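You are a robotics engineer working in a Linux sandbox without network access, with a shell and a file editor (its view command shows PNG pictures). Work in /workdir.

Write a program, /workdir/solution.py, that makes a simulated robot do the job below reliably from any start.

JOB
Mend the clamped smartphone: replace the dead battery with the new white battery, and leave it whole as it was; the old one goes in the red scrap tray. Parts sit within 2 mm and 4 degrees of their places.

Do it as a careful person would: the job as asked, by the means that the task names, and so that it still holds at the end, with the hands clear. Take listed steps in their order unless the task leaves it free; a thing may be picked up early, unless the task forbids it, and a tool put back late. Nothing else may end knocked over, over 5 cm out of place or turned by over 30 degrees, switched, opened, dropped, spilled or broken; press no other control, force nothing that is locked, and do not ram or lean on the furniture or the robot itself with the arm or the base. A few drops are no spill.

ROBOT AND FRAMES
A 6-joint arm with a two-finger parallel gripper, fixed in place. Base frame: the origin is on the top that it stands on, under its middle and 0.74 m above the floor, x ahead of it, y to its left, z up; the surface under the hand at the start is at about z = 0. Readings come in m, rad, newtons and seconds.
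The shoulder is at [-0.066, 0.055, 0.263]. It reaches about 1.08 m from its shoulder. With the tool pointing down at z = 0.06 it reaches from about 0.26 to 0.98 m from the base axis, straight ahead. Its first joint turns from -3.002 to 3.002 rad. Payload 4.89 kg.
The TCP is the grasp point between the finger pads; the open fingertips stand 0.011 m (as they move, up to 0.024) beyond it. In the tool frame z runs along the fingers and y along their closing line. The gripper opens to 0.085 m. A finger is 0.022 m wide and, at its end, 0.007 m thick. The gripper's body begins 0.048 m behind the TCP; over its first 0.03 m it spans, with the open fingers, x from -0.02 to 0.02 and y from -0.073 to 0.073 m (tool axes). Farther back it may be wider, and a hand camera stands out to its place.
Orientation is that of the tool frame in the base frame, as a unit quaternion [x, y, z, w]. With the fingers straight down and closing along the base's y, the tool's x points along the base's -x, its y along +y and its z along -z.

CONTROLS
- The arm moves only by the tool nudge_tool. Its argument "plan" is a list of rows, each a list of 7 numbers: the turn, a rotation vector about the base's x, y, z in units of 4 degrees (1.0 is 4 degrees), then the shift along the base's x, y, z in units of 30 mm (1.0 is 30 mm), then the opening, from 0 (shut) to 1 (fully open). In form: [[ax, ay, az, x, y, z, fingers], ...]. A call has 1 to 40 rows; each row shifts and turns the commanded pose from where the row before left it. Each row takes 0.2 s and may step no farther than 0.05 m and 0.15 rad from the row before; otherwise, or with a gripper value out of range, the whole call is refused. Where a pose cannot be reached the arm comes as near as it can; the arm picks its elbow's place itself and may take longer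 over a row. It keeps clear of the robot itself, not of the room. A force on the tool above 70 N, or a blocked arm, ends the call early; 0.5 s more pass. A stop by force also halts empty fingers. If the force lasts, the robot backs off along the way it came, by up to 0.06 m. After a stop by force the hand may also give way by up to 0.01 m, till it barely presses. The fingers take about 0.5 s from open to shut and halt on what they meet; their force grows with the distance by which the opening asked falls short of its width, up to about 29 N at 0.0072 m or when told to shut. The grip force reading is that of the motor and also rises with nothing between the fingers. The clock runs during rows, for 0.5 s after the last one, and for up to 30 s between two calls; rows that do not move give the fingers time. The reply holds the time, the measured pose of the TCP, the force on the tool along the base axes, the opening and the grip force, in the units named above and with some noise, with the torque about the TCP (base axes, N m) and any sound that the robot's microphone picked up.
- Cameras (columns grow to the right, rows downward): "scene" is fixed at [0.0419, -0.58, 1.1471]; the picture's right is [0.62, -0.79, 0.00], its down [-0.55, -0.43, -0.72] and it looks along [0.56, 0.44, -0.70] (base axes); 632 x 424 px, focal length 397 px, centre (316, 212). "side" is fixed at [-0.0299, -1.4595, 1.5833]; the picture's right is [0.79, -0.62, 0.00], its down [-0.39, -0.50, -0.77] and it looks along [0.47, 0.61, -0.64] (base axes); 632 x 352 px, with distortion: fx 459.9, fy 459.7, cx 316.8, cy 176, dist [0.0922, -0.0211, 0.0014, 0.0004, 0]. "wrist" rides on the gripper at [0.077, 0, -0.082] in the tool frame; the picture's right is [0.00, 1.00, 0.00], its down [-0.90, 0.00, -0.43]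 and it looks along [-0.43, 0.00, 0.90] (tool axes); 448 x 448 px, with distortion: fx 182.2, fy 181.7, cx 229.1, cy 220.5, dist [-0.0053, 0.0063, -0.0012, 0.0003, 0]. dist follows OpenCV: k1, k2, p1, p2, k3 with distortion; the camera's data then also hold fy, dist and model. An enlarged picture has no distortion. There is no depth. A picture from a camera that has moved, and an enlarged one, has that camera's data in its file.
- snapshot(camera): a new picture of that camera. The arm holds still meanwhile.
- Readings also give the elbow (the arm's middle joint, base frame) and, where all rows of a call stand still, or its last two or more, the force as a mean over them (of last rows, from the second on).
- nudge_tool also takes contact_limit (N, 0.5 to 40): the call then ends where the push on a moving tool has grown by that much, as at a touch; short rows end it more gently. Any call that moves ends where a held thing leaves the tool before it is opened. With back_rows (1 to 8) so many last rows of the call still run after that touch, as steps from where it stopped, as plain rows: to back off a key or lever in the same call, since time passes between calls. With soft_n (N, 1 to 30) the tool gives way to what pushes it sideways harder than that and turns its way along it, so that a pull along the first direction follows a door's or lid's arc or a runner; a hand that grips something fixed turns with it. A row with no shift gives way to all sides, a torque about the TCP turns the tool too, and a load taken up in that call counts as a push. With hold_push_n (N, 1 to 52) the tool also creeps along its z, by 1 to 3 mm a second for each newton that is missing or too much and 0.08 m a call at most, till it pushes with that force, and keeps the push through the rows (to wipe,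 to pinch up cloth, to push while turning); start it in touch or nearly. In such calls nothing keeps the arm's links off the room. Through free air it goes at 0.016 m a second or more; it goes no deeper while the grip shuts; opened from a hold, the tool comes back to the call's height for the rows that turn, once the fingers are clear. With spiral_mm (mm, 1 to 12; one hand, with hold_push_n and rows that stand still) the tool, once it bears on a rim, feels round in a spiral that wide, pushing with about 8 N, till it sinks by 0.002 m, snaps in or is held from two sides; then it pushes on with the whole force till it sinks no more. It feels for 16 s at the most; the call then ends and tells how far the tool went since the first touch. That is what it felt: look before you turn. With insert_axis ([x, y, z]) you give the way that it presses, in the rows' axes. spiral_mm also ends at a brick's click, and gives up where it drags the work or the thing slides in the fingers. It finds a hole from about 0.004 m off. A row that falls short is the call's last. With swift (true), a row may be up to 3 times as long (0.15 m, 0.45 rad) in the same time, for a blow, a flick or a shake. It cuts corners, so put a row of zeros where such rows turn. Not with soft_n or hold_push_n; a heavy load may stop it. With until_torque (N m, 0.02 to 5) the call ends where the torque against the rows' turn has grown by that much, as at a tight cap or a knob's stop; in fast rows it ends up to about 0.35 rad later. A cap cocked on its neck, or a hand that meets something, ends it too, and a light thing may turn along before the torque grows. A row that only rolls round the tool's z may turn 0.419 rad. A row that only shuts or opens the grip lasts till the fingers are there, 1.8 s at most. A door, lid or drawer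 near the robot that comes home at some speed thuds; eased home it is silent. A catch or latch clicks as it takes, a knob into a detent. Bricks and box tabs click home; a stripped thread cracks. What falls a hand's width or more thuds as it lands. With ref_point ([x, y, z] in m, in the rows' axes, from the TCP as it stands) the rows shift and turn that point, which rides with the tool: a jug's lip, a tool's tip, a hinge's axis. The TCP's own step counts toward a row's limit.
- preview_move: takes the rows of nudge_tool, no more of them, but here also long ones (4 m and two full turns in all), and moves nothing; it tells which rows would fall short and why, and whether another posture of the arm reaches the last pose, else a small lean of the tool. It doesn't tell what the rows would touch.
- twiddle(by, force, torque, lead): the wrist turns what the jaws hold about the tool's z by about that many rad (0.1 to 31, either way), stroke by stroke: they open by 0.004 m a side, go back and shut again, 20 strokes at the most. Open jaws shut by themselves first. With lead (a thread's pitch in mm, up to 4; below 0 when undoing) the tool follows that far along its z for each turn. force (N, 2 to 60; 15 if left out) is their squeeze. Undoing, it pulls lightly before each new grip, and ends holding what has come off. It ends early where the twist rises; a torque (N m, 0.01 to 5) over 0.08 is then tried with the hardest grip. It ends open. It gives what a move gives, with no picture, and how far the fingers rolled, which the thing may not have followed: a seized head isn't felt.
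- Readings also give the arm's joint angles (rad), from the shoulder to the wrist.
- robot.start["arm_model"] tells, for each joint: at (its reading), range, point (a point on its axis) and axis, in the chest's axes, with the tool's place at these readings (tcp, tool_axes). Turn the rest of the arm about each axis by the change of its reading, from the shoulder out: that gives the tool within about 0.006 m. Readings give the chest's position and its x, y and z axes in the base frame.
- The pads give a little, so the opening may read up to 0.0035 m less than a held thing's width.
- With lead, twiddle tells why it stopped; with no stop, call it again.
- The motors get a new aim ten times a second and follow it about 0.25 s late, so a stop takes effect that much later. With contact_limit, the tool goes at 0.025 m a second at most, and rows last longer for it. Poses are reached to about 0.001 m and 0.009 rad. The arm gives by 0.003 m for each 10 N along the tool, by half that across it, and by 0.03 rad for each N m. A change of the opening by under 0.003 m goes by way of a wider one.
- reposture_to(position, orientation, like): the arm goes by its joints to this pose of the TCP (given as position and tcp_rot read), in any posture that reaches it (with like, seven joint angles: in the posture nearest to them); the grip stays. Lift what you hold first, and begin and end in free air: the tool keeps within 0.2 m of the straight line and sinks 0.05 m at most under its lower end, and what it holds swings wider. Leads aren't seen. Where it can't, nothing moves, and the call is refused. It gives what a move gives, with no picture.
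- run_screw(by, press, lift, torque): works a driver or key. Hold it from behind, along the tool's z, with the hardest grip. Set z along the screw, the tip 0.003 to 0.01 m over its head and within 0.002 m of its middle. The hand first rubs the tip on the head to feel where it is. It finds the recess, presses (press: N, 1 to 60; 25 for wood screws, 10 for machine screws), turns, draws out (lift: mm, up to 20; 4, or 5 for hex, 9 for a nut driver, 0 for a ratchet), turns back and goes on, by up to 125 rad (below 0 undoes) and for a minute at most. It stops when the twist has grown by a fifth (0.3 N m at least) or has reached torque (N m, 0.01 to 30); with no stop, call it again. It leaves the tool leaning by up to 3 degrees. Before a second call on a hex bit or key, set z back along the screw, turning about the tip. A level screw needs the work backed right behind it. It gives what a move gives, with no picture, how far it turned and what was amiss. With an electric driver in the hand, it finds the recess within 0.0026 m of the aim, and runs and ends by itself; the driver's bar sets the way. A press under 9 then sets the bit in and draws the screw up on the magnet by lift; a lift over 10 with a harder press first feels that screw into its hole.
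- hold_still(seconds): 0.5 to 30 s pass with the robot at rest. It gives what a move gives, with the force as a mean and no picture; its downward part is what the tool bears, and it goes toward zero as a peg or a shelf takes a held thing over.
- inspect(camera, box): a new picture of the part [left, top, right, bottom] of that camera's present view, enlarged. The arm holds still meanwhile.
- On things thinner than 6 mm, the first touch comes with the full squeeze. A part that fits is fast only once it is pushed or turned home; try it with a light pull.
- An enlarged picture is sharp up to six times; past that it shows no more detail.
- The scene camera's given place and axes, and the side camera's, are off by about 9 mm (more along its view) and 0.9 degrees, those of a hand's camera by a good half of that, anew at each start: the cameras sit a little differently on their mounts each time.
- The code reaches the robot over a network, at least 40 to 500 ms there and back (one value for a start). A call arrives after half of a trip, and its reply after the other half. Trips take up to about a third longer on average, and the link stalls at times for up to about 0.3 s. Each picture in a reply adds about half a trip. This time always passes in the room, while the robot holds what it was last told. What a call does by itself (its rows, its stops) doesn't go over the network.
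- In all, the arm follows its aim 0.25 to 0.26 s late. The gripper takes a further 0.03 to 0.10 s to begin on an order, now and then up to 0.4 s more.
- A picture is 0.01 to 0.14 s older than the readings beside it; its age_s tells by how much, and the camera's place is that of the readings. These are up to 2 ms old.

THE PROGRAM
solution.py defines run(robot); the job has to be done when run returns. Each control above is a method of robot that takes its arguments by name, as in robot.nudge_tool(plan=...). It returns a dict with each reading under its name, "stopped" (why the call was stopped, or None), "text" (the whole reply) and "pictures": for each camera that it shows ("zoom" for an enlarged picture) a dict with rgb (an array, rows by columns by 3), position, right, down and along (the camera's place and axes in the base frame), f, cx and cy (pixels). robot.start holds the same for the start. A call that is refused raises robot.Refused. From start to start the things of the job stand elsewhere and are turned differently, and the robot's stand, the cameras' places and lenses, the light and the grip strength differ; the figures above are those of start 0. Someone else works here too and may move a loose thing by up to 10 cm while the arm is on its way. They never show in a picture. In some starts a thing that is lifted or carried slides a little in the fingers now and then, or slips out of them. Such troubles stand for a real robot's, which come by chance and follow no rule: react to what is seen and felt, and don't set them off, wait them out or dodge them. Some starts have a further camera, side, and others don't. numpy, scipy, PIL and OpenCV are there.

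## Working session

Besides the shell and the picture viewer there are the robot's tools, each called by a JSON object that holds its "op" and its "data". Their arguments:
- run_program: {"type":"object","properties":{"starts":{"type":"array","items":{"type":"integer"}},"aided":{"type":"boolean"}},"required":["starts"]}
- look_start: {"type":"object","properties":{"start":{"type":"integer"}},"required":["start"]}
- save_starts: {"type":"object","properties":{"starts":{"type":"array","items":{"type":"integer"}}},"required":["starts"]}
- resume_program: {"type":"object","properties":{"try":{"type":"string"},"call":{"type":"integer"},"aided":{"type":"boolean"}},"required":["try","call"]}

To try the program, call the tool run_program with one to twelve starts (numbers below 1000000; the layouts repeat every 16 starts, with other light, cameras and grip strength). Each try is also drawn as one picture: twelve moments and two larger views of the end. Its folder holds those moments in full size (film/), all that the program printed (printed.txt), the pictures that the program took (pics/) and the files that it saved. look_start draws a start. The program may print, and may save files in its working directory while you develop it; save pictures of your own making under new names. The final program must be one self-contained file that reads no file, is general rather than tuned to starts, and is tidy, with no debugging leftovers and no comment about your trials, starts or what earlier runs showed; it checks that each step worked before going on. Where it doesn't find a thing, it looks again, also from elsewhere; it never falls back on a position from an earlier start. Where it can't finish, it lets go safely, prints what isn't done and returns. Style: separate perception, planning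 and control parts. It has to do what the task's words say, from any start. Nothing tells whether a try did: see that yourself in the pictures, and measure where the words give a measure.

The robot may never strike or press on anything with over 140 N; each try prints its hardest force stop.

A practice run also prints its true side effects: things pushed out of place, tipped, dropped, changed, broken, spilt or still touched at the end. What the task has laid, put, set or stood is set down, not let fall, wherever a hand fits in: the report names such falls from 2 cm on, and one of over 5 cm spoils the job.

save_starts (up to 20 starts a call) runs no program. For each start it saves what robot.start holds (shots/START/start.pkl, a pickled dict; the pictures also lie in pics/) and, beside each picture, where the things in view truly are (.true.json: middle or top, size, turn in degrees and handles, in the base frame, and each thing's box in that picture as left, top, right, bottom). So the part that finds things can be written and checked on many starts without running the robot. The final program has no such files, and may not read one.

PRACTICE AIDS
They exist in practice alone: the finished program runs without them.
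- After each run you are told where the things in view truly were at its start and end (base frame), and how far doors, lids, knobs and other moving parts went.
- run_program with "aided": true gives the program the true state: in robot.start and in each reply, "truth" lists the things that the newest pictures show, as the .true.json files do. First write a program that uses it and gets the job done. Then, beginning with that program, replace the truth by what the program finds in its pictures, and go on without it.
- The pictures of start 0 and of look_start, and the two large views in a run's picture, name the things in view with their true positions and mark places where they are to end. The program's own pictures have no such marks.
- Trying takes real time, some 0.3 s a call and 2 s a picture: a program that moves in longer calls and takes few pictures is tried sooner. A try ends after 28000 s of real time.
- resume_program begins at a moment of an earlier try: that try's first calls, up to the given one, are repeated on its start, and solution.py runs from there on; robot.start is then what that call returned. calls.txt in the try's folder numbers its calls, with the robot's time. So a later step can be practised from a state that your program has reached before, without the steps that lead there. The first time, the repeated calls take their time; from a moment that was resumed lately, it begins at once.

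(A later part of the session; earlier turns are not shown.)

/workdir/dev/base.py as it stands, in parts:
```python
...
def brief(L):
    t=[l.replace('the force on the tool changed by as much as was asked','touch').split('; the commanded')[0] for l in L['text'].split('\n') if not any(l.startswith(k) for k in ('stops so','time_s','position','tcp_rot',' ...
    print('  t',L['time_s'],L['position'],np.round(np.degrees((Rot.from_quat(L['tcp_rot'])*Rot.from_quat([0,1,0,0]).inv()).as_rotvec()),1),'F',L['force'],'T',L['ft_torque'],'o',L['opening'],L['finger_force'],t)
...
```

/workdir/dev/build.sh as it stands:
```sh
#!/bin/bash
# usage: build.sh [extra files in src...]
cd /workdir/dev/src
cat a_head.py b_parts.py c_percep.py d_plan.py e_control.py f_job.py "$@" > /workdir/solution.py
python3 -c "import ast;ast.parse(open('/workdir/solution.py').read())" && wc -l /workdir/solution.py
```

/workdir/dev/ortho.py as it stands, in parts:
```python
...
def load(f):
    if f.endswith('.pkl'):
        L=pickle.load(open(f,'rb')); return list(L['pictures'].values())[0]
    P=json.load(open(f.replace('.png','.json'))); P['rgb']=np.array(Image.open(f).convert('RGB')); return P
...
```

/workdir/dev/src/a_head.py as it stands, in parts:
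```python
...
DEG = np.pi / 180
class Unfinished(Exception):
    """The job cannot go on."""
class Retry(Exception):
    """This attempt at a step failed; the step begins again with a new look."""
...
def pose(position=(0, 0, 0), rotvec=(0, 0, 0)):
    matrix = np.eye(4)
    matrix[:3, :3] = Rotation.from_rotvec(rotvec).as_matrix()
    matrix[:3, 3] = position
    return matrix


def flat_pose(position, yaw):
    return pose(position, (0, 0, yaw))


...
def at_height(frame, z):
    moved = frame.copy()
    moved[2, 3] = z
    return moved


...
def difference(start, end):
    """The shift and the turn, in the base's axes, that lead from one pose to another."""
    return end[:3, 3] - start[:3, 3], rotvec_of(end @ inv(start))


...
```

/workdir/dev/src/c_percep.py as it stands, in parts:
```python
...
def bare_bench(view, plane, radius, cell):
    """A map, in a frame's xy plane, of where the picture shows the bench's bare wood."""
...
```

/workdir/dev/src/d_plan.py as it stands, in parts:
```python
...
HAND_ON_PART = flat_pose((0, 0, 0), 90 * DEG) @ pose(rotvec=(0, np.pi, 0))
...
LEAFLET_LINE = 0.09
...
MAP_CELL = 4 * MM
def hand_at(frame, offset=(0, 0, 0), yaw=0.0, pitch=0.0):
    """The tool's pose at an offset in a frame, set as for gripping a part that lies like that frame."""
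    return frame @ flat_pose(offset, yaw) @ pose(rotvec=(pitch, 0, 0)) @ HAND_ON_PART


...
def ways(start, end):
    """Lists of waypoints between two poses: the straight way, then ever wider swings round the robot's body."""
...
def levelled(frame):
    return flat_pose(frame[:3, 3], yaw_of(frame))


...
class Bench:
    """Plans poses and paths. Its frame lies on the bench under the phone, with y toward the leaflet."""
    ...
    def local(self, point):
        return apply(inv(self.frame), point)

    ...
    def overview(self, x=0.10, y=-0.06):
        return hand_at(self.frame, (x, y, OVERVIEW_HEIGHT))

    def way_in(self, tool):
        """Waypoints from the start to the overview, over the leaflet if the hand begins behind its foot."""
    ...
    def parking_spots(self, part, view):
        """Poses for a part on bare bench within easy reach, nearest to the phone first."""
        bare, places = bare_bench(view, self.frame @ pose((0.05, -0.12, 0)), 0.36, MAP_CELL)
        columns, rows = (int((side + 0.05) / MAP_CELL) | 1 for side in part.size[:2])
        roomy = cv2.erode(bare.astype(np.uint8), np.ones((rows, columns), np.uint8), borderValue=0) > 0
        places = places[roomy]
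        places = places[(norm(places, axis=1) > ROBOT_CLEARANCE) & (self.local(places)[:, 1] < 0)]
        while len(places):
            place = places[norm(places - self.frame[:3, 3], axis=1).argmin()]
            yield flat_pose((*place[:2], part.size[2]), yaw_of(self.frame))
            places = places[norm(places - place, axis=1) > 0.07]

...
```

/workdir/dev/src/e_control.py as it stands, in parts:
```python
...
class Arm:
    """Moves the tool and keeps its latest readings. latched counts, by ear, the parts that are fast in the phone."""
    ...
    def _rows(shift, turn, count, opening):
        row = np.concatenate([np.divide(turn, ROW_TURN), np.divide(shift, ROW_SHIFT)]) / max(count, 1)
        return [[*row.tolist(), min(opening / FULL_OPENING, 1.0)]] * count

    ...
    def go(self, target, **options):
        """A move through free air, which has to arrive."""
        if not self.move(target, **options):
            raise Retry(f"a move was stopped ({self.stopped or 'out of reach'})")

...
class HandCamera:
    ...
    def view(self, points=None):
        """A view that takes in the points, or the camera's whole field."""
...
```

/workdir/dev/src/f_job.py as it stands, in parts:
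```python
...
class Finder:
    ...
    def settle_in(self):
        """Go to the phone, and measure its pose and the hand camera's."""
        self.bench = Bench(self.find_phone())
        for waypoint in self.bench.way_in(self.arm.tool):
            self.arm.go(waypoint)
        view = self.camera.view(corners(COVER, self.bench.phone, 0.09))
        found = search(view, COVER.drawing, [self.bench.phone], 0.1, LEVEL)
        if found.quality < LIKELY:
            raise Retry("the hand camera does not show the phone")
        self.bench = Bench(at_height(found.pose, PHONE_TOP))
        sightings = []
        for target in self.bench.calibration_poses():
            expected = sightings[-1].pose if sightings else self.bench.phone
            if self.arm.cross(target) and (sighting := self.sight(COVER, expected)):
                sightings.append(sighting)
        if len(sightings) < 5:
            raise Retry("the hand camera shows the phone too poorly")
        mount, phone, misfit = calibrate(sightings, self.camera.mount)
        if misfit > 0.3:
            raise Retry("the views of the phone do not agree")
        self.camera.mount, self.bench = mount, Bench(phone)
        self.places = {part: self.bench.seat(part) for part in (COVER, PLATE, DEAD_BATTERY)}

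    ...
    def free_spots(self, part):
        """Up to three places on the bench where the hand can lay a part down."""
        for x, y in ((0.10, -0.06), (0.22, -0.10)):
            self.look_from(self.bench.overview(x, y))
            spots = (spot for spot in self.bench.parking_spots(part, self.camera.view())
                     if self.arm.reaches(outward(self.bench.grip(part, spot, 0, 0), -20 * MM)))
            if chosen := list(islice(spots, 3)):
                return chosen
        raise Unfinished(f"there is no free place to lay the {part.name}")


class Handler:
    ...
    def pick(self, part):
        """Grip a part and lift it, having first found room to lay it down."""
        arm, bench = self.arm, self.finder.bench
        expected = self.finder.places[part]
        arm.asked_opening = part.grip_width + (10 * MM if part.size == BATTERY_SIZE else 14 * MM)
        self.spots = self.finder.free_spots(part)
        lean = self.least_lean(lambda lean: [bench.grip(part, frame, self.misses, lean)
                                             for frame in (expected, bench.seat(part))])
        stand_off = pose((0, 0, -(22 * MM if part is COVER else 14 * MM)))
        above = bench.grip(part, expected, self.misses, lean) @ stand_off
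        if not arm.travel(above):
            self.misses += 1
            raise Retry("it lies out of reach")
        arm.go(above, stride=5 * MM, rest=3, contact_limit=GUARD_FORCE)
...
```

View /tmp/m.png

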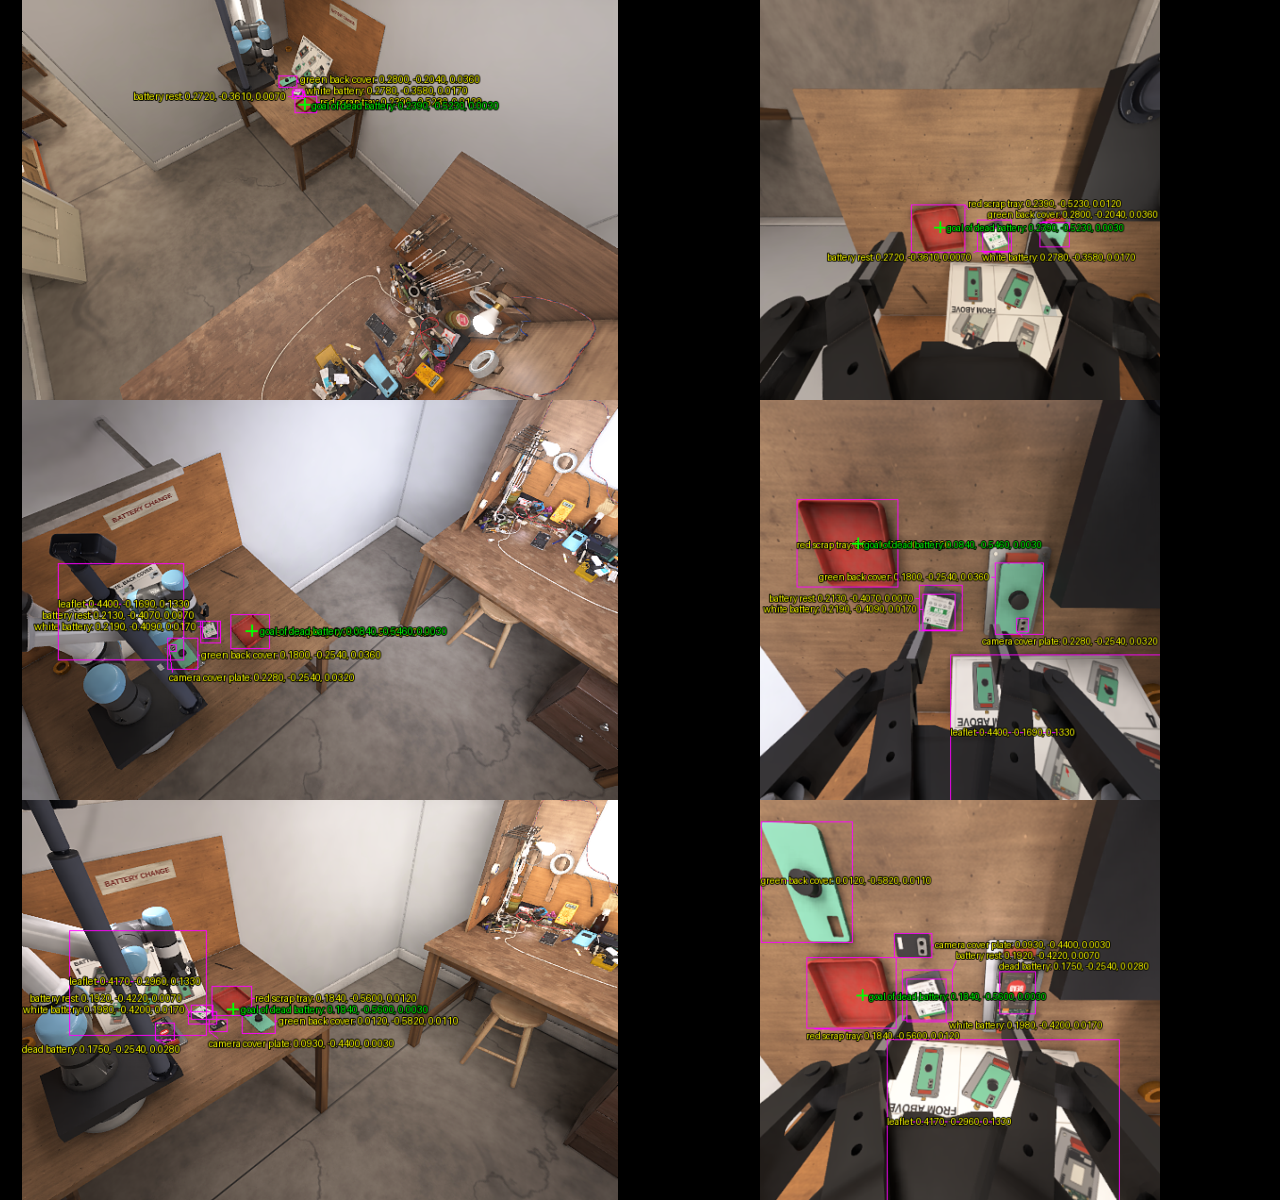

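```bash
cd /workdir; python3 - <<'EOF'
import pickle,glob,numpy as np,json
for d in sorted(glob.glob('shots/*'),key=lambda s:int(s.split('/')[-1])):
    s=pickle.load(open(d+'/start.pkl','rb'))
    T={}
    for f in glob.glob(d+'/**/*.true.json',recursive=True):
        j=json.load(open(f)); j=j if isinstance(j,list) else j.get('things',j)
        for t in j:
            if 'centre' in t: T[t['name']]=t
    c=T['green back cover']; a=np.radians(c['yaw']); M=np.array([[np.cos(a),np.sin(a)],[-np.sin(a),np.cos(a)]])
    loc=lambda p: np.round(M@(np.array(p[:2])-c['centre'][:2]),2)
    print(d,c['yaw'],'robot',loc([0,0]),'start',s['position'],loc(s['position']),'rot',s['tcp_rot'],'q',s['joint angles'])
EOF
cd dev/src; cat > x2.py <<'EOF'
def run(robot):
    arm=Arm(robot)
    b=Bench(flat_pose((0.280,-0.204,0.032),-90*DEG))
    def prev(*Ts):
        rows=[row for s,e in zip([arm.tool,*Ts],Ts) for row in arm._rows(*difference(s,e),8,0.085)]
        return robot.preview_move(plan=rows)['text'][:230]
    print(robot.start['joint angles'])
    ov=b.overview()
    print('direct',prev(ov))
    for w in ways(arm.tool,ov): print('way',prev(*w))
    for d in ((0.02,0,0),(0,0.02,0),(0,-0.02,0),(-0.02,0,0),(0,0,0.02),(0,0,-0.02)):
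        print(d,prev(pose(d)@arm.tool))
    for x in (0.05,0.1,0.15): print('via',x,prev(pose((x,0,0))@arm.tool,ov))
    for z in (0.03,0.07,0.1,0.22,0.32):
        print('z',z)
        for v in (0,-0.05,-0.1,-0.15,-0.2,-0.25,-0.3):
            print('  ',v,''.join('.' if 'every' in prev(pose((0.15,0,0))@arm.tool,hand_at(b.frame,(u,0,0.15)),hand_at(b.frame,(u,v,z))) else '#' for u in (0,0.1,0.2,0.3,0.4,0.5)))
EOF
/workdir/dev/build.sh x2.py
```

```text
shots/0 0.0 robot [-0.4  -0.28] start [0.1587, 0.5586, 0.3344] [-0.25  0.28] rot [0.0, 1.0, 0.0, 0.0] q [1.157, 0.175, 0.0, 1.669, 1.843, 1.571, 1.157]
shots/1 0.0 robot [-0.4  -0.18] start [0.2855, 0.4479, 0.2557] [-0.12  0.27] rot [0.0, 1.0, 0.0, 0.0] q [0.834, 0.094, 0.0, 1.979, 2.072, 1.571, 0.834]
shots/2 0.0 robot [-0.35 -0.28] start [0.432, 0.1099, 0.3449] [ 0.08 -0.17] rot [0.001, 1.0, 0.0, 0.0] q [-0.065, -0.283, 0.0, 2.07, 1.787, 1.571, -0.065]
shots/3 0.0 robot [-0.35 -0.28] start [0.2866, 0.3606, 0.342] [-0.07  0.08] rot [0.0, 1.0, 0.0, -0.001] q [0.689, -0.178, 0.0, 2.0, 1.82, 1.571, 0.689]
shots/4 0.0 robot [-0.3  -0.28] start [0.3886, 0.2588, 0.3098] [ 0.08 -0.02] rot [0.0, 1.0, 0.0, 0.0] q [0.34, -0.175, 0.0, 2.082, 1.908, 1.571, 0.342]
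shots/5 -90.0 robot [-0.25 -0.18] start [0.3092, -0.5356, 0.3212] [0.28 0.13] rot [0.0, 1.0, 0.0, 0.0] q [-1.365, 0.237, 0.0, 1.625, 1.862, 1.571, -1.365]
shots/6 0.0 robot [-0.3  -0.18] start [0.4716, -0.0205, 0.296] [ 0.17 -0.2 ] rot [0.0, 1.0, 0.0, 0.0] q [-0.38, -0.178, 0.0, 2.122, 1.946, 1.571, -0.38]
shots/7 0.0 robot [-0.25 -0.28] start [0.1576, 0.5379, 0.2641] [-0.1   0.26] rot [0.0, 1.0, 0.0, 0.0] q [1.143, 0.187, 0.0, 1.845, 2.032, 1.571, 1.143]
shots/8 -90.0 robot [-0.2  -0.28] start [-0.008, -0.4689, 0.3366] [ 0.26 -0.29] rot [0.0, 1.0, 0.0, 0.0] q [-2.002, -0.052, 0.0, 1.904, 1.852, 1.571, -2.002]
shots/9 0.0 robot [-0.25 -0.28] start [0.2011, 0.5444, 0.3019] [-0.05  0.26] rot [0.0, 1.0, 0.0, 0.0] q [1.077, 0.187, 0.0, 1.74, 1.927, 1.571, 1.077]
shots/10 0.0 robot [-0.3  -0.28] start [0.2484, 0.3839, 0.2596] [-0.06  0.1 ] rot [0.0, 1.0, 0.0, 0.0] q [0.796, -0.094, 0.0, 2.154, 2.061, 1.571, 0.798]
shots/11 0.0 robot [-0.4  -0.23] start [0.2742, 0.5097, 0.3498] [-0.13  0.28] rot [0.0, 1.0, 0.0, 0.0] q [0.929, 0.131, 0.0, 1.679, 1.81, 1.571, 0.929]
shots/13 0.0 robot [-0.4  -0.18] start [0.5426, 0.2414, 0.276] [0.14 0.06] rot [0.0, 1.0, 0.0, 0.0] q [0.213, 0.159, 0.0, 1.847, 2.004, 1.571, 0.213]
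shots/14 -90.0 robot [-0.25 -0.18] start [0.3933, -0.2959, 0.3146] [0.04 0.21] rot [0.0, 1.0, 0.0, 0.0] q [-1.031, -0.106, 0.0, 2.012, 1.906, 1.571, -1.031]
shots/15 0.0 robot [-0.35 -0.28] start [0.327, 0.4443, 0.3391] [-0.03  0.16] rot [0.0, 1.0, 0.0, -0.001] q [0.768, 0.056, 0.0, 1.789, 1.843, 1.571, 0.768]
1184 /workdir/solution.py
```

{"op": "resume_program", "data": {"try": "025_start8", "call": 2, "aided": true}}

```text
start 8: the program ran to its end; ended at 84 s after 224 calls; force stops 0; side effects: none; picture: runs/026_start8/film.png
truly, at the start (base frame, m): white battery middle [0.278, -0.358, 0.017], turned -64.0 degrees; camera cover plate middle [0.328, -0.204, 0.032], turned -90.0 degrees; green back cover middle [0.28, -0.204, 0.036], turned -90.0 degrees; red scrap tray top [0.239, -0.523, 0.003], turned -79.0 degrees; red scrap tray middle [0.239, -0.523, 0.012], turned -79.0 degrees; battery rest middle [0.272, -0.361, 0.007], turned -64.0 degrees
truly, at the end (base frame, m): white battery middle [0.278, -0.358, 0.017], turned -64.0 degrees; camera cover plate middle [0.328, -0.204, 0.032], turned -90.0 degrees; green back cover middle [0.28, -0.204, 0.036], turned -90.0 degrees; red scrap tray top [0.239, -0.523, 0.003], turned -79.0 degrees; red scrap tray middle [0.239, -0.523, 0.012], turned -79.0 degrees; battery rest middle [0.272, -0.361, 0.007], turned -64.0 degrees
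[-2.002, -0.052, 0.0, 1.904, 1.852, 1.571, -2.002]
direct would fall short: row 1, 2, 3, 4, 5, 6, 7, 8 (row 1: the arm would meet the robot's body; short by 0.013 m and 0.0 rad; another posture of the arm reaches the last pose)
way would fall short: row 1, 2, 3, 4, 5, 6, 7, 8 (row 1: the arm would meet the robot's body; short by 0.013 m and 0.0 rad; another posture of the arm reaches the last pose)
way every row is in reach
way every row is in reach
way every row is in reach
(0.02, 0, 0) every row is in reach
(0, 0.02, 0) every row is in reach
(0, -0.02, 0) every row is in reach
(-0.02, 0, 0) every row is in reach
(0, 0, 0.02) every row is in reach
(0, 0, -0.02) every row is in reach
via 0.05 every row is in reach
via 0.1 every row is in reach
via 0.15 every row is in reach
z 0.03
   0 ......
   -0.05 #.....
   -0.1 #.....
   -0.15 #.....
   -0.2 ##....
   -0.25 ###...
   -0.3 ####..
z 0.07
   0 ......
   -0.05 #.....
   -0.1 #.....
   -0.15 #.....
   -0.2 ##....
   -0.25 ###...
   -0.3 ####..
z 0.1
   0 ......
   -0.05 ......
   -0.1 #.....
   -0.15 #.....
   -0.2 ##....
   -0.25 ###...
   -0.3 ####..
z 0.22
   0 ......
   -0.05 ......
   -0.1 ......
   -0.15 ......
   -0.2 .#....
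   -0.25 .##...
   -0.3 ###.#.
z 0.32
   0 ......
   -0.05 ......
   -0.1 ......
   -0.15 ......
   -0.2 .#....
   -0.25 .##...
   -0.3 ###.#.
```

```bash
cd /workdir/dev/src && python3 - <<'EOF'
d=open('d_plan.py').read()
d=d.replace("bare_bench(view, self.frame @ pose((0.05, -0.12, 0)), 0.36, MAP_CELL)","bare_bench(view, at_height(levelled(view.tool @ inv(HAND_ON_PART)), 0), 0.36, MAP_CELL)")
d=d.replace("(self.local(places)[:, 1] < 0)]","(self.local(places)[:, 1] < LEAFLET_LINE)]")
open('d_plan.py','w').write(d)
f=open('f_job.py').read()
f=f.replace('''        for waypoint in self.bench.way_in(self.arm.tool):
            self.arm.go(waypoint)
''','''        if not all(map(self.arm.cross, self.bench.way_in(self.arm.tool))):
            raise Retry("there is no way to it")
''')
f=f.replace("for x, y in ((0.10, -0.06), (0.22, -0.10)):","for x, y in ((0.10, -0.06), (0.28, 0.06), (0.42, 0.0)):")
f=f.replace('''        raise Unfinished(f"there is no free place to lay the {part.name}")
''','''        return []
''')
f=f.replace("self.spots = self.finder.free_spots(part)","self.spots = [*self.finder.free_spots(part), expected]")
open('f_job.py','w').write(f)
EOF
/workdir/dev/build.sh z_debug.py
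cat > /workdir/dev/brief.sh <<'EOF'
#!/bin/bash
# brief.sh RUN : the notable lines of each try
for f in /workdir/runs/$(printf %03d $1)_start*/printed.txt; do echo "== $f"; grep -E "Trouble|Stopped|Finding|come loose|NONE|lean|SHORT|press |calib|Traceback|Error|recover|withdraw|PICTURE|${2:-zzzz}" $f | cut -c1-${3:-170}; done
EOF
chmod +x /workdir/dev/brief.sh
```

```text
1218 /workdir/solution.py
```

{"op": "run_program", "data": {"starts": [5,8,14], "aided": true}}

```text
start 5: the program ran to its end; ended at 378 s after 325 calls; force stops 1, the hardest at 70 N; side effects: none; picture: runs/027_start5/film.png
truly, at the start (base frame, m): white battery middle [0.198, -0.42, 0.017], turned -75.0 degrees; camera cover plate middle [0.228, -0.254, 0.032], turned -90.0 degrees; green back cover middle [0.18, -0.254, 0.036], turned -90.0 degrees; red scrap tray top [0.184, -0.56, 0.003], turned -88.0 degrees; red scrap tray middle [0.184, -0.56, 0.012], turned -88.0 degrees; leaflet middle [0.417, -0.296, 0.133], turned -95.0 degrees; battery rest middle [0.192, -0.422, 0.007], turned -75.0 degrees; steel tweezers middle [0.455, -0.674, 0.002], turned -70.0 degrees
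truly, at the end (base frame, m): white battery middle [0.175, -0.254, 0.028], turned -90.0 degrees; camera cover plate middle [0.228, -0.254, 0.032], turned -90.0 degrees; green back cover middle [0.18, -0.254, 0.036], turned -90.0 degrees; dead battery middle [0.185, -0.561, 0.007], turned -89.0 degrees; red scrap tray top [0.184, -0.56, 0.003], turned -88.0 degrees; battery rest middle [0.192, -0.422, 0.007], turned -75.0 degrees; red scrap tray middle [0.184, -0.56, 0.012], turned -88.0 degrees; leaflet middle [0.417, -0.296, 0.133], turned -95.0 degrees
.34 -2.76] TRUE [0.228, -0.254, 0.032] -90.0 tilt 0
Done: fit the camera cover plate.
  locate back cover t=304.8 call=268 cpu=8
    sight back cover: v50 q 0.91 [443.     0.55   6.97] yaw 0.08 tilt [-0.25 -0.03] TRUE [0.181, -0.697, 0.011] -90.0 tilt 0
  pick back cover t=309.1 call=271 cpu=9
    unreachable ['[  96.01 -149.53   33.8 ] yaw 0.00 tilt ']
    unreachable ['[ 167.95 -160.74   33.8 ] yaw 0.00 tilt ']
    unreachable ['[ 235.92 -179.88   33.8 ] yaw 0.00 tilt ']
    spots []
    sight back cover: v51 q 0.94 [443.01   0.83   7.1 ] yaw 0.10 tilt [ 0.   -0.02] TRUE [0.181, -0.697, 0.011] -90.0 tilt 0
    feel short -0.1 lateral [0.22 0.41] F [ 0.42 -0.1  -0.15]
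    fingers 22 -> 30.8 ff 26.4 F [-0.09  0.42  0.04] z 34.0
    sight back cover: v52 q 0.96 [442.32   1.33  48.19] yaw -0.04 tilt [-0.06  0.02] TRUE [0.182, -0.696, 0.052] -90.0 tilt 0
    held [ 0.01 -0.04  0.21] [0.14 0.29 0.49] ff 26.8
  seat  t=340.1 call=296 cpu=9
    sight back cover: v53 q 0.96 [ 1.28 -0.32 48.47] yaw 0.02 tilt [-0.2  -0.04] TRUE [0.18, -0.255, 0.053] -90.0 tilt 0
    held [0.12 0.   0.24] [0.07 0.42 0.45] ff 27.2
    sight back cover: v54 q 0.89 [-0.23  0.25 39.54] yaw 0.08 tilt [ 0.01 -0.04] TRUE [0.18, -0.254, 0.044] -90.0 tilt 0
    held [ 0.02 -0.07  0.27] [0.09 0.21 0.4 ] ff 27.1
      [352.6] [ 0.01 -8.03 59.3 ] yaw 0.42 tilt [ 0.23 -0.11] F [-0.4  0.8 -0.3] T [-0.02, 0.01, -0.01] o 0.0308  stopped in row 10: the force on the tool changed by as much  
    feel short 3.2 lateral [-0.04  0.02] F [-0.4  0.8 -0.3]
      [355.6] [-0.09 -8.13 59.1 ] yaw 0.42 tilt [ 0.34 -0.11] F [-1.36  5.41  4.17] T [0.04, 0.03, 0.04] o 0.0308 ['snap']  
    sight back cover: v55 q 0.96 [-0.16 -0.1  32.03] yaw 0.04 tilt [ 0.04 -0.07] TRUE [0.18, -0.254, 0.036] -90.0 tilt 0
    held [ 0.04 -0.    0.28] [-0.01  0.28  0.43] ff 27.0
    fingers 41 -> 41.5 ff 0.1 F [ 0.12 -0.12  0.28] z 59.1
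  locate back cover t=365.5 call=313 cpu=9
    sight back cover: v56 q 0.92 [ 0.17 -0.16 31.82] yaw 0.02 tilt [-0.17 -0.17] TRUE [0.18, -0.254, 0.036] -90.0 tilt 0
Done: fit the back cover.
  locate scrap tray t=369.0 call=317 cpu=9
    sight scrap tray: v57 q 1.00 [306.52   4.19  23.5 ] yaw 1.63 tilt [0. 0.] TRUE [0.184, -0.56, 0.012] -88.0 tilt 0
  locate dead battery t=372.4 call=320 cpu=9
    sight dead battery: v58 q 0.97 [307.4   -0.96   7.9 ] yaw 1.57 tilt [-0.06 -1.01] TRUE [0.185, -0.561, 0.007] -89.0 tilt 0
Done: leave the dead battery in the scrap tray.
  withdraw  t=374.5 call=323 cpu=9

start 8: the program ran to its end; ended at 209 s after 146 calls; force stops 0; side effects: none; picture: runs/027_start8/film.png
truly, at the start (base frame, m): white battery middle [0.278, -0.358, 0.017], turned -64.0 degrees; camera cover plate middle [0.328, -0.204, 0.032], turned -90.0 degrees; green back cover middle [0.28, -0.204, 0.036], turned -90.0 degrees; red scrap tray top [0.239, -0.523, 0.003], turned -79.0 degrees; red scrap tray middle [0.239, -0.523, 0.012], turned -79.0 degrees; battery rest middle [0.272, -0.361, 0.007], turned -64.0 degrees
truly, at the end (base frame, m): white battery middle [0.278, -0.358, 0.017], turned -64.0 degrees; camera cover plate middle [0.167, -0.323, 0.003], turned -90.0 degrees; green back cover middle [0.352, -0.657, 0.011], turned -90.0 degrees; dead battery middle [0.275, -0.204, 0.028], turned -90.0 degrees; red scrap tray top [0.239, -0.523, 0.003], turned -79.0 degrees; battery rest middle [0.272, -0.361, 0.007], turned -64.0 degrees; leaflet middle [0.489, -0.295, 0.133], turned -92.0 degrees; red scrap tray middle [0.239, -0.523, 0.012], turned -79.0 degrees
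4 [ 116.86 -112.74   42.6 ] yaw 0.10 tilt [-0.18  0.19] TRUE [0.167, -0.321, 0.045] -90.0 tilt 0
    held [ 0.53 -0.55  0.26] [-0.08  0.43  0.22] ff 35.0
      [138.0] [ 100.91 -111.14   27.2 ] yaw 0.11 tilt [ 0.46 -0.11] F [0.  0.2 0.4] T [-0.01, -0.03, 0.0] o 0.0149  stopped in row 29: the force on the tool changed by as much  
    feel short 4.6 lateral [-0.34 -0.82] F [0.  0.2 0.4]
    fingers 25 -> 24.7 ff 0.0 F [ 0.13 -0.09  0.04] z 27.3
  locate camera cover plate t=143.4 call=101 cpu=3
    search v19 camera cover plate n3 r0.02: q 0.65 [ 118.53 -112.79    1.57] yaw -0.01 tilt [-0.3  -0.05]
    sight camera cover plate: NONE
    search v20 camera cover plate n4 r0.14: q 0.60 [ 119.08 -113.45    1.12] yaw 0.17 tilt [ 1.19 -1.22]
    search v21 camera cover plate n3 r0.02: q 0.62 [ 118.79 -112.89    1.7 ] yaw -0.03 tilt [-0.24 -0.06]
    sight camera cover plate: NONE
    search v22 camera cover plate n24 r0.07: q 0.61 [ 119.01 -112.04    0.43] yaw -2.42 tilt [-10.13 -10.48]
    search v23 camera cover plate n3 r0.02: q 0.71 [ 118.86 -112.26   -0.55] yaw -0.50 tilt [-3.35 -1.79]
    sight camera cover plate: NONE
    search v24 camera cover plate n4 r0.25: q 1.00 [ 119.44 -113.5     1.33] yaw -0.08 tilt [-0.49 -0.51]
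    search v25 camera cover plate n3 r0.02: q 0.65 [ 118.53 -113.      1.76] yaw -0.07 tilt [-0.48  0.16]
    sight camera cover plate: NONE
    search v26 camera cover plate n4 r0.25: q 0.98 [ 119.13 -113.82    0.92] yaw -0.02 tilt [0.24 0.08]
    search v27 camera cover plate n3 r0.02: q 0.62 [ 118.66 -112.78    1.54] yaw -0.01 tilt [-0.2  -0.12]
    sight camera cover plate: NONE
    search v28 camera cover plate n4 r0.25: q 0.96 [ 119.71 -114.      1.05] yaw -0.02 tilt [-0.71  0.48]
    search v29 camera cover plate n3 r0.02: q 0.65 [ 118.69 -112.87    1.69] yaw -0.05 tilt [-0.5  -0.01]
    sight camera cover plate: NONE
    search v30 camera cover plate n4 r0.25: q 0.97 [ 118.94 -113.21   -0.34] yaw 0.30 tilt [ 1.3  -0.99]
    search v31 camera cover plate n3 r0.02: q 0.68 [ 118.71 -112.22   -0.48] yaw 0.23 tilt [-3.11 -0.9 ]
    sight camera cover plate: NONE
    search v32 camera cover plate n4 r0.25: q 0.43 [429.29  87.78  45.58] yaw 90.26 tilt [-1.   -3.69]
Stopped: the camera cover plate was not found. Not done: take off the camera cover plate; put the dead battery in the scrap tray; fit the new battery; fit the camera cover plate; fit the back cover; leave the dead battery in the scrap tray.
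  withdraw  t=202.9 call=144 cpu=20

start 14: the program ran to its end; ended at 327 s after 318 calls; force stops 0; side effects: none; picture: runs/027_start14/film.png
truly, at the start (base frame, m): white battery middle [0.219, -0.409, 0.017], turned -105.0 degrees; camera cover plate middle [0.228, -0.254, 0.032], turned -90.0 degrees; green back cover middle [0.18, -0.254, 0.036], turned -90.0 degrees; red scrap tray top [0.084, -0.546, 0.003], turned -90.0 degrees; leaflet middle [0.44, -0.169, 0.133], turned -88.0 degrees; battery rest middle [0.213, -0.407, 0.007], turned -105.0 degrees
truly, at the end (base frame, m): white battery middle [0.175, -0.254, 0.028], turned -90.0 degrees; camera cover plate middle [0.228, -0.254, 0.032], turned -89.0 degrees; green back cover middle [0.18, -0.254, 0.036], turned -90.0 degrees; dead battery middle [0.084, -0.546, 0.007], turned -90.0 degrees; red scrap tray top [0.084, -0.546, 0.003], turned -90.0 degrees; battery rest middle [0.213, -0.407, 0.007], turned -105.0 degrees; red scrap tray middle [0.084, -0.546, 0.012], turned -90.0 degrees; leaflet middle [0.44, -0.169, 0.133], turned -88.0 degrees
  unreachable ['[  97.25 -130.05   33.8 ] yaw -0.00 tilt']
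    unreachable ['[ 129.11 -190.65   33.8 ] yaw -0.00 tilt']
    spots [array([397.,  71.]), array([425.,  -1.]), array([457., -65.])]
    sight back cover: v47 q 0.91 [287.97  77.65   7.3 ] yaw -0.06 tilt [-0.09  0.08] TRUE [0.258, -0.542, 0.011] -90.0 tilt 0
    feel short -0.3 lateral [-0.41  0.46] F [-0.4   0.44 -0.36]
    fingers 22 -> 30.8 ff 24.3 F [-0.07  0.01  0.21] z 33.9
    sight back cover: v48 q 0.90 [288.16  78.55  48.02] yaw -0.12 tilt [-0.04  0.05] TRUE [0.259, -0.542, 0.052] -90.0 tilt 0
    held [ 0.08  0.38 -0.22] [ 0.09 -0.05  0.16] ff 23.2
  seat  t=285.5 call=282 cpu=8
    sight back cover: v49 q 0.88 [ 1.28  0.47 49.84] yaw -0.05 tilt [-0.07  0.01] TRUE [0.181, -0.255, 0.054] -90.0 tilt 0
    held [ 0.06  0.37 -0.14] [ 0.05 -0.03  0.12] ff 23.4
    sight back cover: v50 q 0.92 [-0.29  0.53 40.13] yaw 0.43 tilt [-0.03  0.04] TRUE [0.181, -0.254, 0.044] -90.0 tilt 0
    held [ 0.04  0.2  -0.13] [ 0.1  -0.07  0.11] ff 23.2
      [297.0] [-0.7  -8.25 61.9 ] yaw 0.12 tilt [-0.23  0.11] F [ 0.9 -0.5 -0.7] T [-0.01, -0.02, -0.02] o 0.0308  stopped in row 7: the force on the tool changed by as much a 
    feel short 6.2 lateral [0.44 0.74] F [ 0.9 -0.5 -0.7]
    sight back cover: v51 q 0.86 [-0.7  -0.74 32.5 ] yaw 0.00 tilt [ 0.   -0.22] TRUE [0.18, -0.254, 0.036] -90.0 tilt 0
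    held [0.1  0.39 0.02] [0.09 0.14 0.09] ff 23.4
    fingers 41 -> 41.2 ff 0.1 F [0.46 0.04 0.05] z 59.2
  press back cover t=309.7 call=301 cpu=8
    sight back cover: v52 q 0.91 [-0.43 -0.52 32.08] yaw 0.00 tilt [-0.03 -0.05] TRUE [0.18, -0.254, 0.036] -90.0 tilt 0
      [315.5] [ 0.8  -6.85 71.5 ] yaw 0.12 tilt [-0.34 -0.  ] F [-0.1  0.1  1.2] T [0.03, -0.01, -0.02] o 0.0046 ['snap'] stopped in row 16: the force on the tool changed by as much  
    feel short 3.4 lateral [-1.15 -0.8 ] F [-0.1  0.1  1.2]
  locate back cover t=317.3 call=306 cpu=8
    sight back cover: v53 q 0.94 [-0.12 -0.11 32.13] yaw -0.02 tilt [-0.23  0.02] TRUE [0.18, -0.254, 0.036] -90.0 tilt 0
Done: fit the back cover.
  locate scrap tray t=319.7 call=310 cpu=8
    sight scrap tray: v54 q 1.00 [292.27 -96.43  23.5 ] yaw 179.71 tilt [0. 0.] TRUE [0.084, -0.546, 0.012] -90.0 tilt 0
  locate dead battery t=322.7 call=313 cpu=8
    sight dead battery: v55 q 0.95 [ 291.69 -101.77    7.75] yaw 0.12 tilt [-0.02 -0.5 ] TRUE [0.084, -0.546, 0.007] -90.0 tilt 0
Done: leave the dead battery in the scrap tray.
  withdraw  t=324.3 call=316 cpu=8
```

```bash
cd /workdir; dev/brief.sh 27 "spots|snap|pop"
```

```text
== /workdir/runs/027_start14/printed.txt
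  calib 7 mount [ 5.08 -2.59 -4.05] [ 0.07 -0.31 -0.2 ] phone [ 179.95 -254.1    32.  ] -90.0 misfit 0.073 TRUE [0.18, -0.254, 0.036] -90.0 tilt 0
    spots [array([287.,  79.]), array([395.,  72.]), array([428.,   4.])]
    lean -3.0
      [47.1] [ 0.3  -7.75 59.1 ] yaw -0.11 tilt [0.46 2.86] F [0.5  1.89 1.68] T [0.08, -0.05, 0.0] o 0.031 ['pop']  
    spots [array([113., -66.]), array([389.,  33.])]
      [86.2] [-17.9   49.75  55.4 ] yaw 0.35 tilt [-0.23 -0.23] F [-0.02 -0.07  0.2 ] T [0.01, 0.03, -0.03] o 0.0147 ['pop']  
    spots [array([388.,  50.])]
    lean -6.0
      [129.3] [-0.9  -8.15 46.4 ] yaw 0.23 tilt [0.22 6.06] F [-0.14 -0.99  1.85] T [-0.04, 0.01, -0.05] o 0.0556 ['pop']  
    spots [array([385.,  50.])]
    lean -6.0
  press new battery t=198.4 call=195 cpu=7
    lean -3.0
      [203.9] [ 0.2  -8.75 54.9 ] yaw 0.12 tilt [0.23 3.21] F [ 0.5 -0.1  3.4] T [-0.12, -0.08, 0.04] o 0.0031 ['snap'] stopped in row 16: the force on the tool changed b
    spots [array([392.,  33.])]
      [250.8] [-17.7   50.45  55.3 ] yaw 0.57 tilt [0.8  0.46] F [1.21 0.05 0.03] T [-0.03, -0.04, 0.01] o 0.0148 ['snap']  
    spots [array([397.,  71.]), array([425.,  -1.]), array([457., -65.])]
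  press back cover t=309.7 call=301 cpu=8
      [315.5] [ 0.8  -6.85 71.5 ] yaw 0.12 tilt [-0.34 -0.  ] F [-0.1  0.1  1.2] T [0.03, -0.01, -0.02] o 0.0046 ['snap'] stopped in row 16: the force on the tool changed
  withdraw  t=324.3 call=316 cpu=8
== /workdir/runs/027_start5/printed.txt
  calib 7 mount [6.79 7.65 1.9 ] [ 0.37 -0.09 -0.29] phone [ 180.03 -254.09   32.  ] -89.97 misfit 0.096 TRUE [0.18, -0.254, 0.036] -90.0 tilt 0
    spots [array([443.,   1.]), array([462.,  69.]), array([514.,  13.])]
    lean -3.0
      [61.1] [ 0.11 -6.83 58.3 ] yaw 0.31 tilt [0.34 2.75] F [ 0.02  0.02 -0.04] T [0.01, 0.04, -0.01] o 0.0307 ['pop']  
    spots [array([187., -87.]), array([ 251., -119.]), array([ 323., -115.])]
      [111.2] [-18.76  49.68  68.1 ] yaw 0.20 tilt [-0.11 -0.11] F [ 0.    0.16 -0.22] T [-0.01, -0.01, 0.04] o 0.0148 ['pop']  
    spots [array([ 312., -131.])]
    lean -6.0
      [161.6] [ 0.01 -7.93 62.7 ] yaw 0.08 tilt [-0.    5.83] F [-0.02  0.11 -0.54] T [0.01, 0.01, 0.0] o 0.0551 ['pop']  
    spots [array([ 314., -133.])]
    lean -6.0
  press new battery t=236.1 call=208 cpu=8
    lean -3.0
      [242.0] [-0.99 -9.33 54.8 ] yaw 0.08 tilt [0.34 3.09] F [-1.3 -0.5  0.5] T [-0.03, 0.02, 0.0] o 0.0034 ['snap'] stopped in row 15: the force on the tool changed by 
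    spots [array([ 309., -115.])]
      [287.7] [-18.16  50.28  54.7 ] yaw -0.03 tilt [-0.34 -0.34] F [ 1.4 -0.9  0.5] T [0.04, 0.08, -0.02] o 0.0145 ['snap'] stopped in row 5: the force on the tool chang
      [289.4] [-17.56  49.78  56.  ] yaw -0.49 tilt [-0.35 -0.34] F [ 1.72  0.47 -0.51] T [0.01, 0.0, -0.01] o 0.0145 ['pop']  
  press camera cover plate t=292.8 call=259 cpu=8
      [299.6] [ 4.14 48.06 54.5 ] yaw 0.42 tilt [-0.11 -0.11] F [-0.2  0.3  2.2] T [-0.04, -0.01, 0.01] o 0.0035 ['snap'] stopped in row 16: the force on the tool changed
    spots []
      [355.6] [-0.09 -8.13 59.1 ] yaw 0.42 tilt [ 0.34 -0.11] F [-1.36  5.41  4.17] T [0.04, 0.03, 0.04] o 0.0308 ['snap']  
  withdraw  t=374.5 call=323 cpu=9
== /workdir/runs/027_start8/printed.txt
  calib 7 mount [ 0.19 -0.52  5.67] [-0.17 -0.39 -0.09] phone [ 279.93 -203.88   32.  ] -89.99 misfit 0.089 TRUE [0.28, -0.204, 0.036] -90.0 tilt 0
    spots [array([450.,  72.]), array([462.,  -0.]), array([518.,  44.])]
      [67.8] [-0.78 -7.03 75.1 ] yaw -0.01 tilt [ 0.23 -0.23] F [ 0.11 -0.17 -0.28] T [0.02, 0.01, -0.01] o 0.0309 ['pop']  
    spots [array([ 118., -113.]), array([ 190., -113.]), array([ 222., -177.])]
      [124.9] [-18.68  51.08  68.7 ] yaw 0.34 tilt [0.23 0.46] F [ 0.17  0.14 -0.15] T [-0.01, 0.03, 0.04] o 0.0149 ['pop']  
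    sight camera cover plate: NONE
    sight camera cover plate: NONE
    sight camera cover plate: NONE
    sight camera cover plate: NONE
    sight camera cover plate: NONE
    sight camera cover plate: NONE
    sight camera cover plate: NONE
Stopped: the camera cover plate was not found. Not done: take off the camera cover plate; put the dead battery in the scrap tray; fit the new battery; fit the camera cove
  withdraw  t=202.9 call=144 cpu=20
```

```bash
cd /workdir; ls; ls dev dev/src; wc -l dev/src/*.py; cat dev/build.sh; ls runs | tail -20
```

```text
dev
pics
runs
shots
solution.py
start0
dev:
ba.pkl
ba.py
ba2.py
ba3.pkl
ba3.py
base.py
brief.sh
build.sh
e1.py
e10.py
e11.py
e2.py
e3.py
e4.py
e5.py
e6.py
e7.py
e8.py
e9.py
kin.py
m1.png
m2.png
montage.py
ortho.py
ov.py
refit.py
src
sv.py
t1.py
t2.py
t3.py
tp.py
v.png
vis.py

dev/src:
a_head.py
b_parts.py
c_percep.py
d_plan.py
e_control.py
f_job.py
x1.py
x2.py
z_debug.py
  103 dev/src/a_head.py
  129 dev/src/b_parts.py
  251 dev/src/c_percep.py
  159 dev/src/d_plan.py
  148 dev/src/e_control.py
  377 dev/src/f_job.py
   29 dev/src/x1.py
   17 dev/src/x2.py
   51 dev/src/z_debug.py
 1264 total
#!/bin/bash
# usage: build.sh [extra files in src...]
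cd /workdir/dev/src
cat a_head.py b_parts.py c_percep.py d_plan.py e_control.py f_job.py "$@" > /workdir/solution.py
python3 -c "import ast;ast.parse(open('/workdir/solution.py').read())" && wc -l /workdir/solution.py
016_start1
017_start1
017_start3
018_start1
019_start1
020_start1
020_start5
021_start1
021_start5
022_start5
023_start5
024_start5
025_start0
025_start14
025_start5
025_start8
026_start8
027_start14
027_start5
027_start8
```

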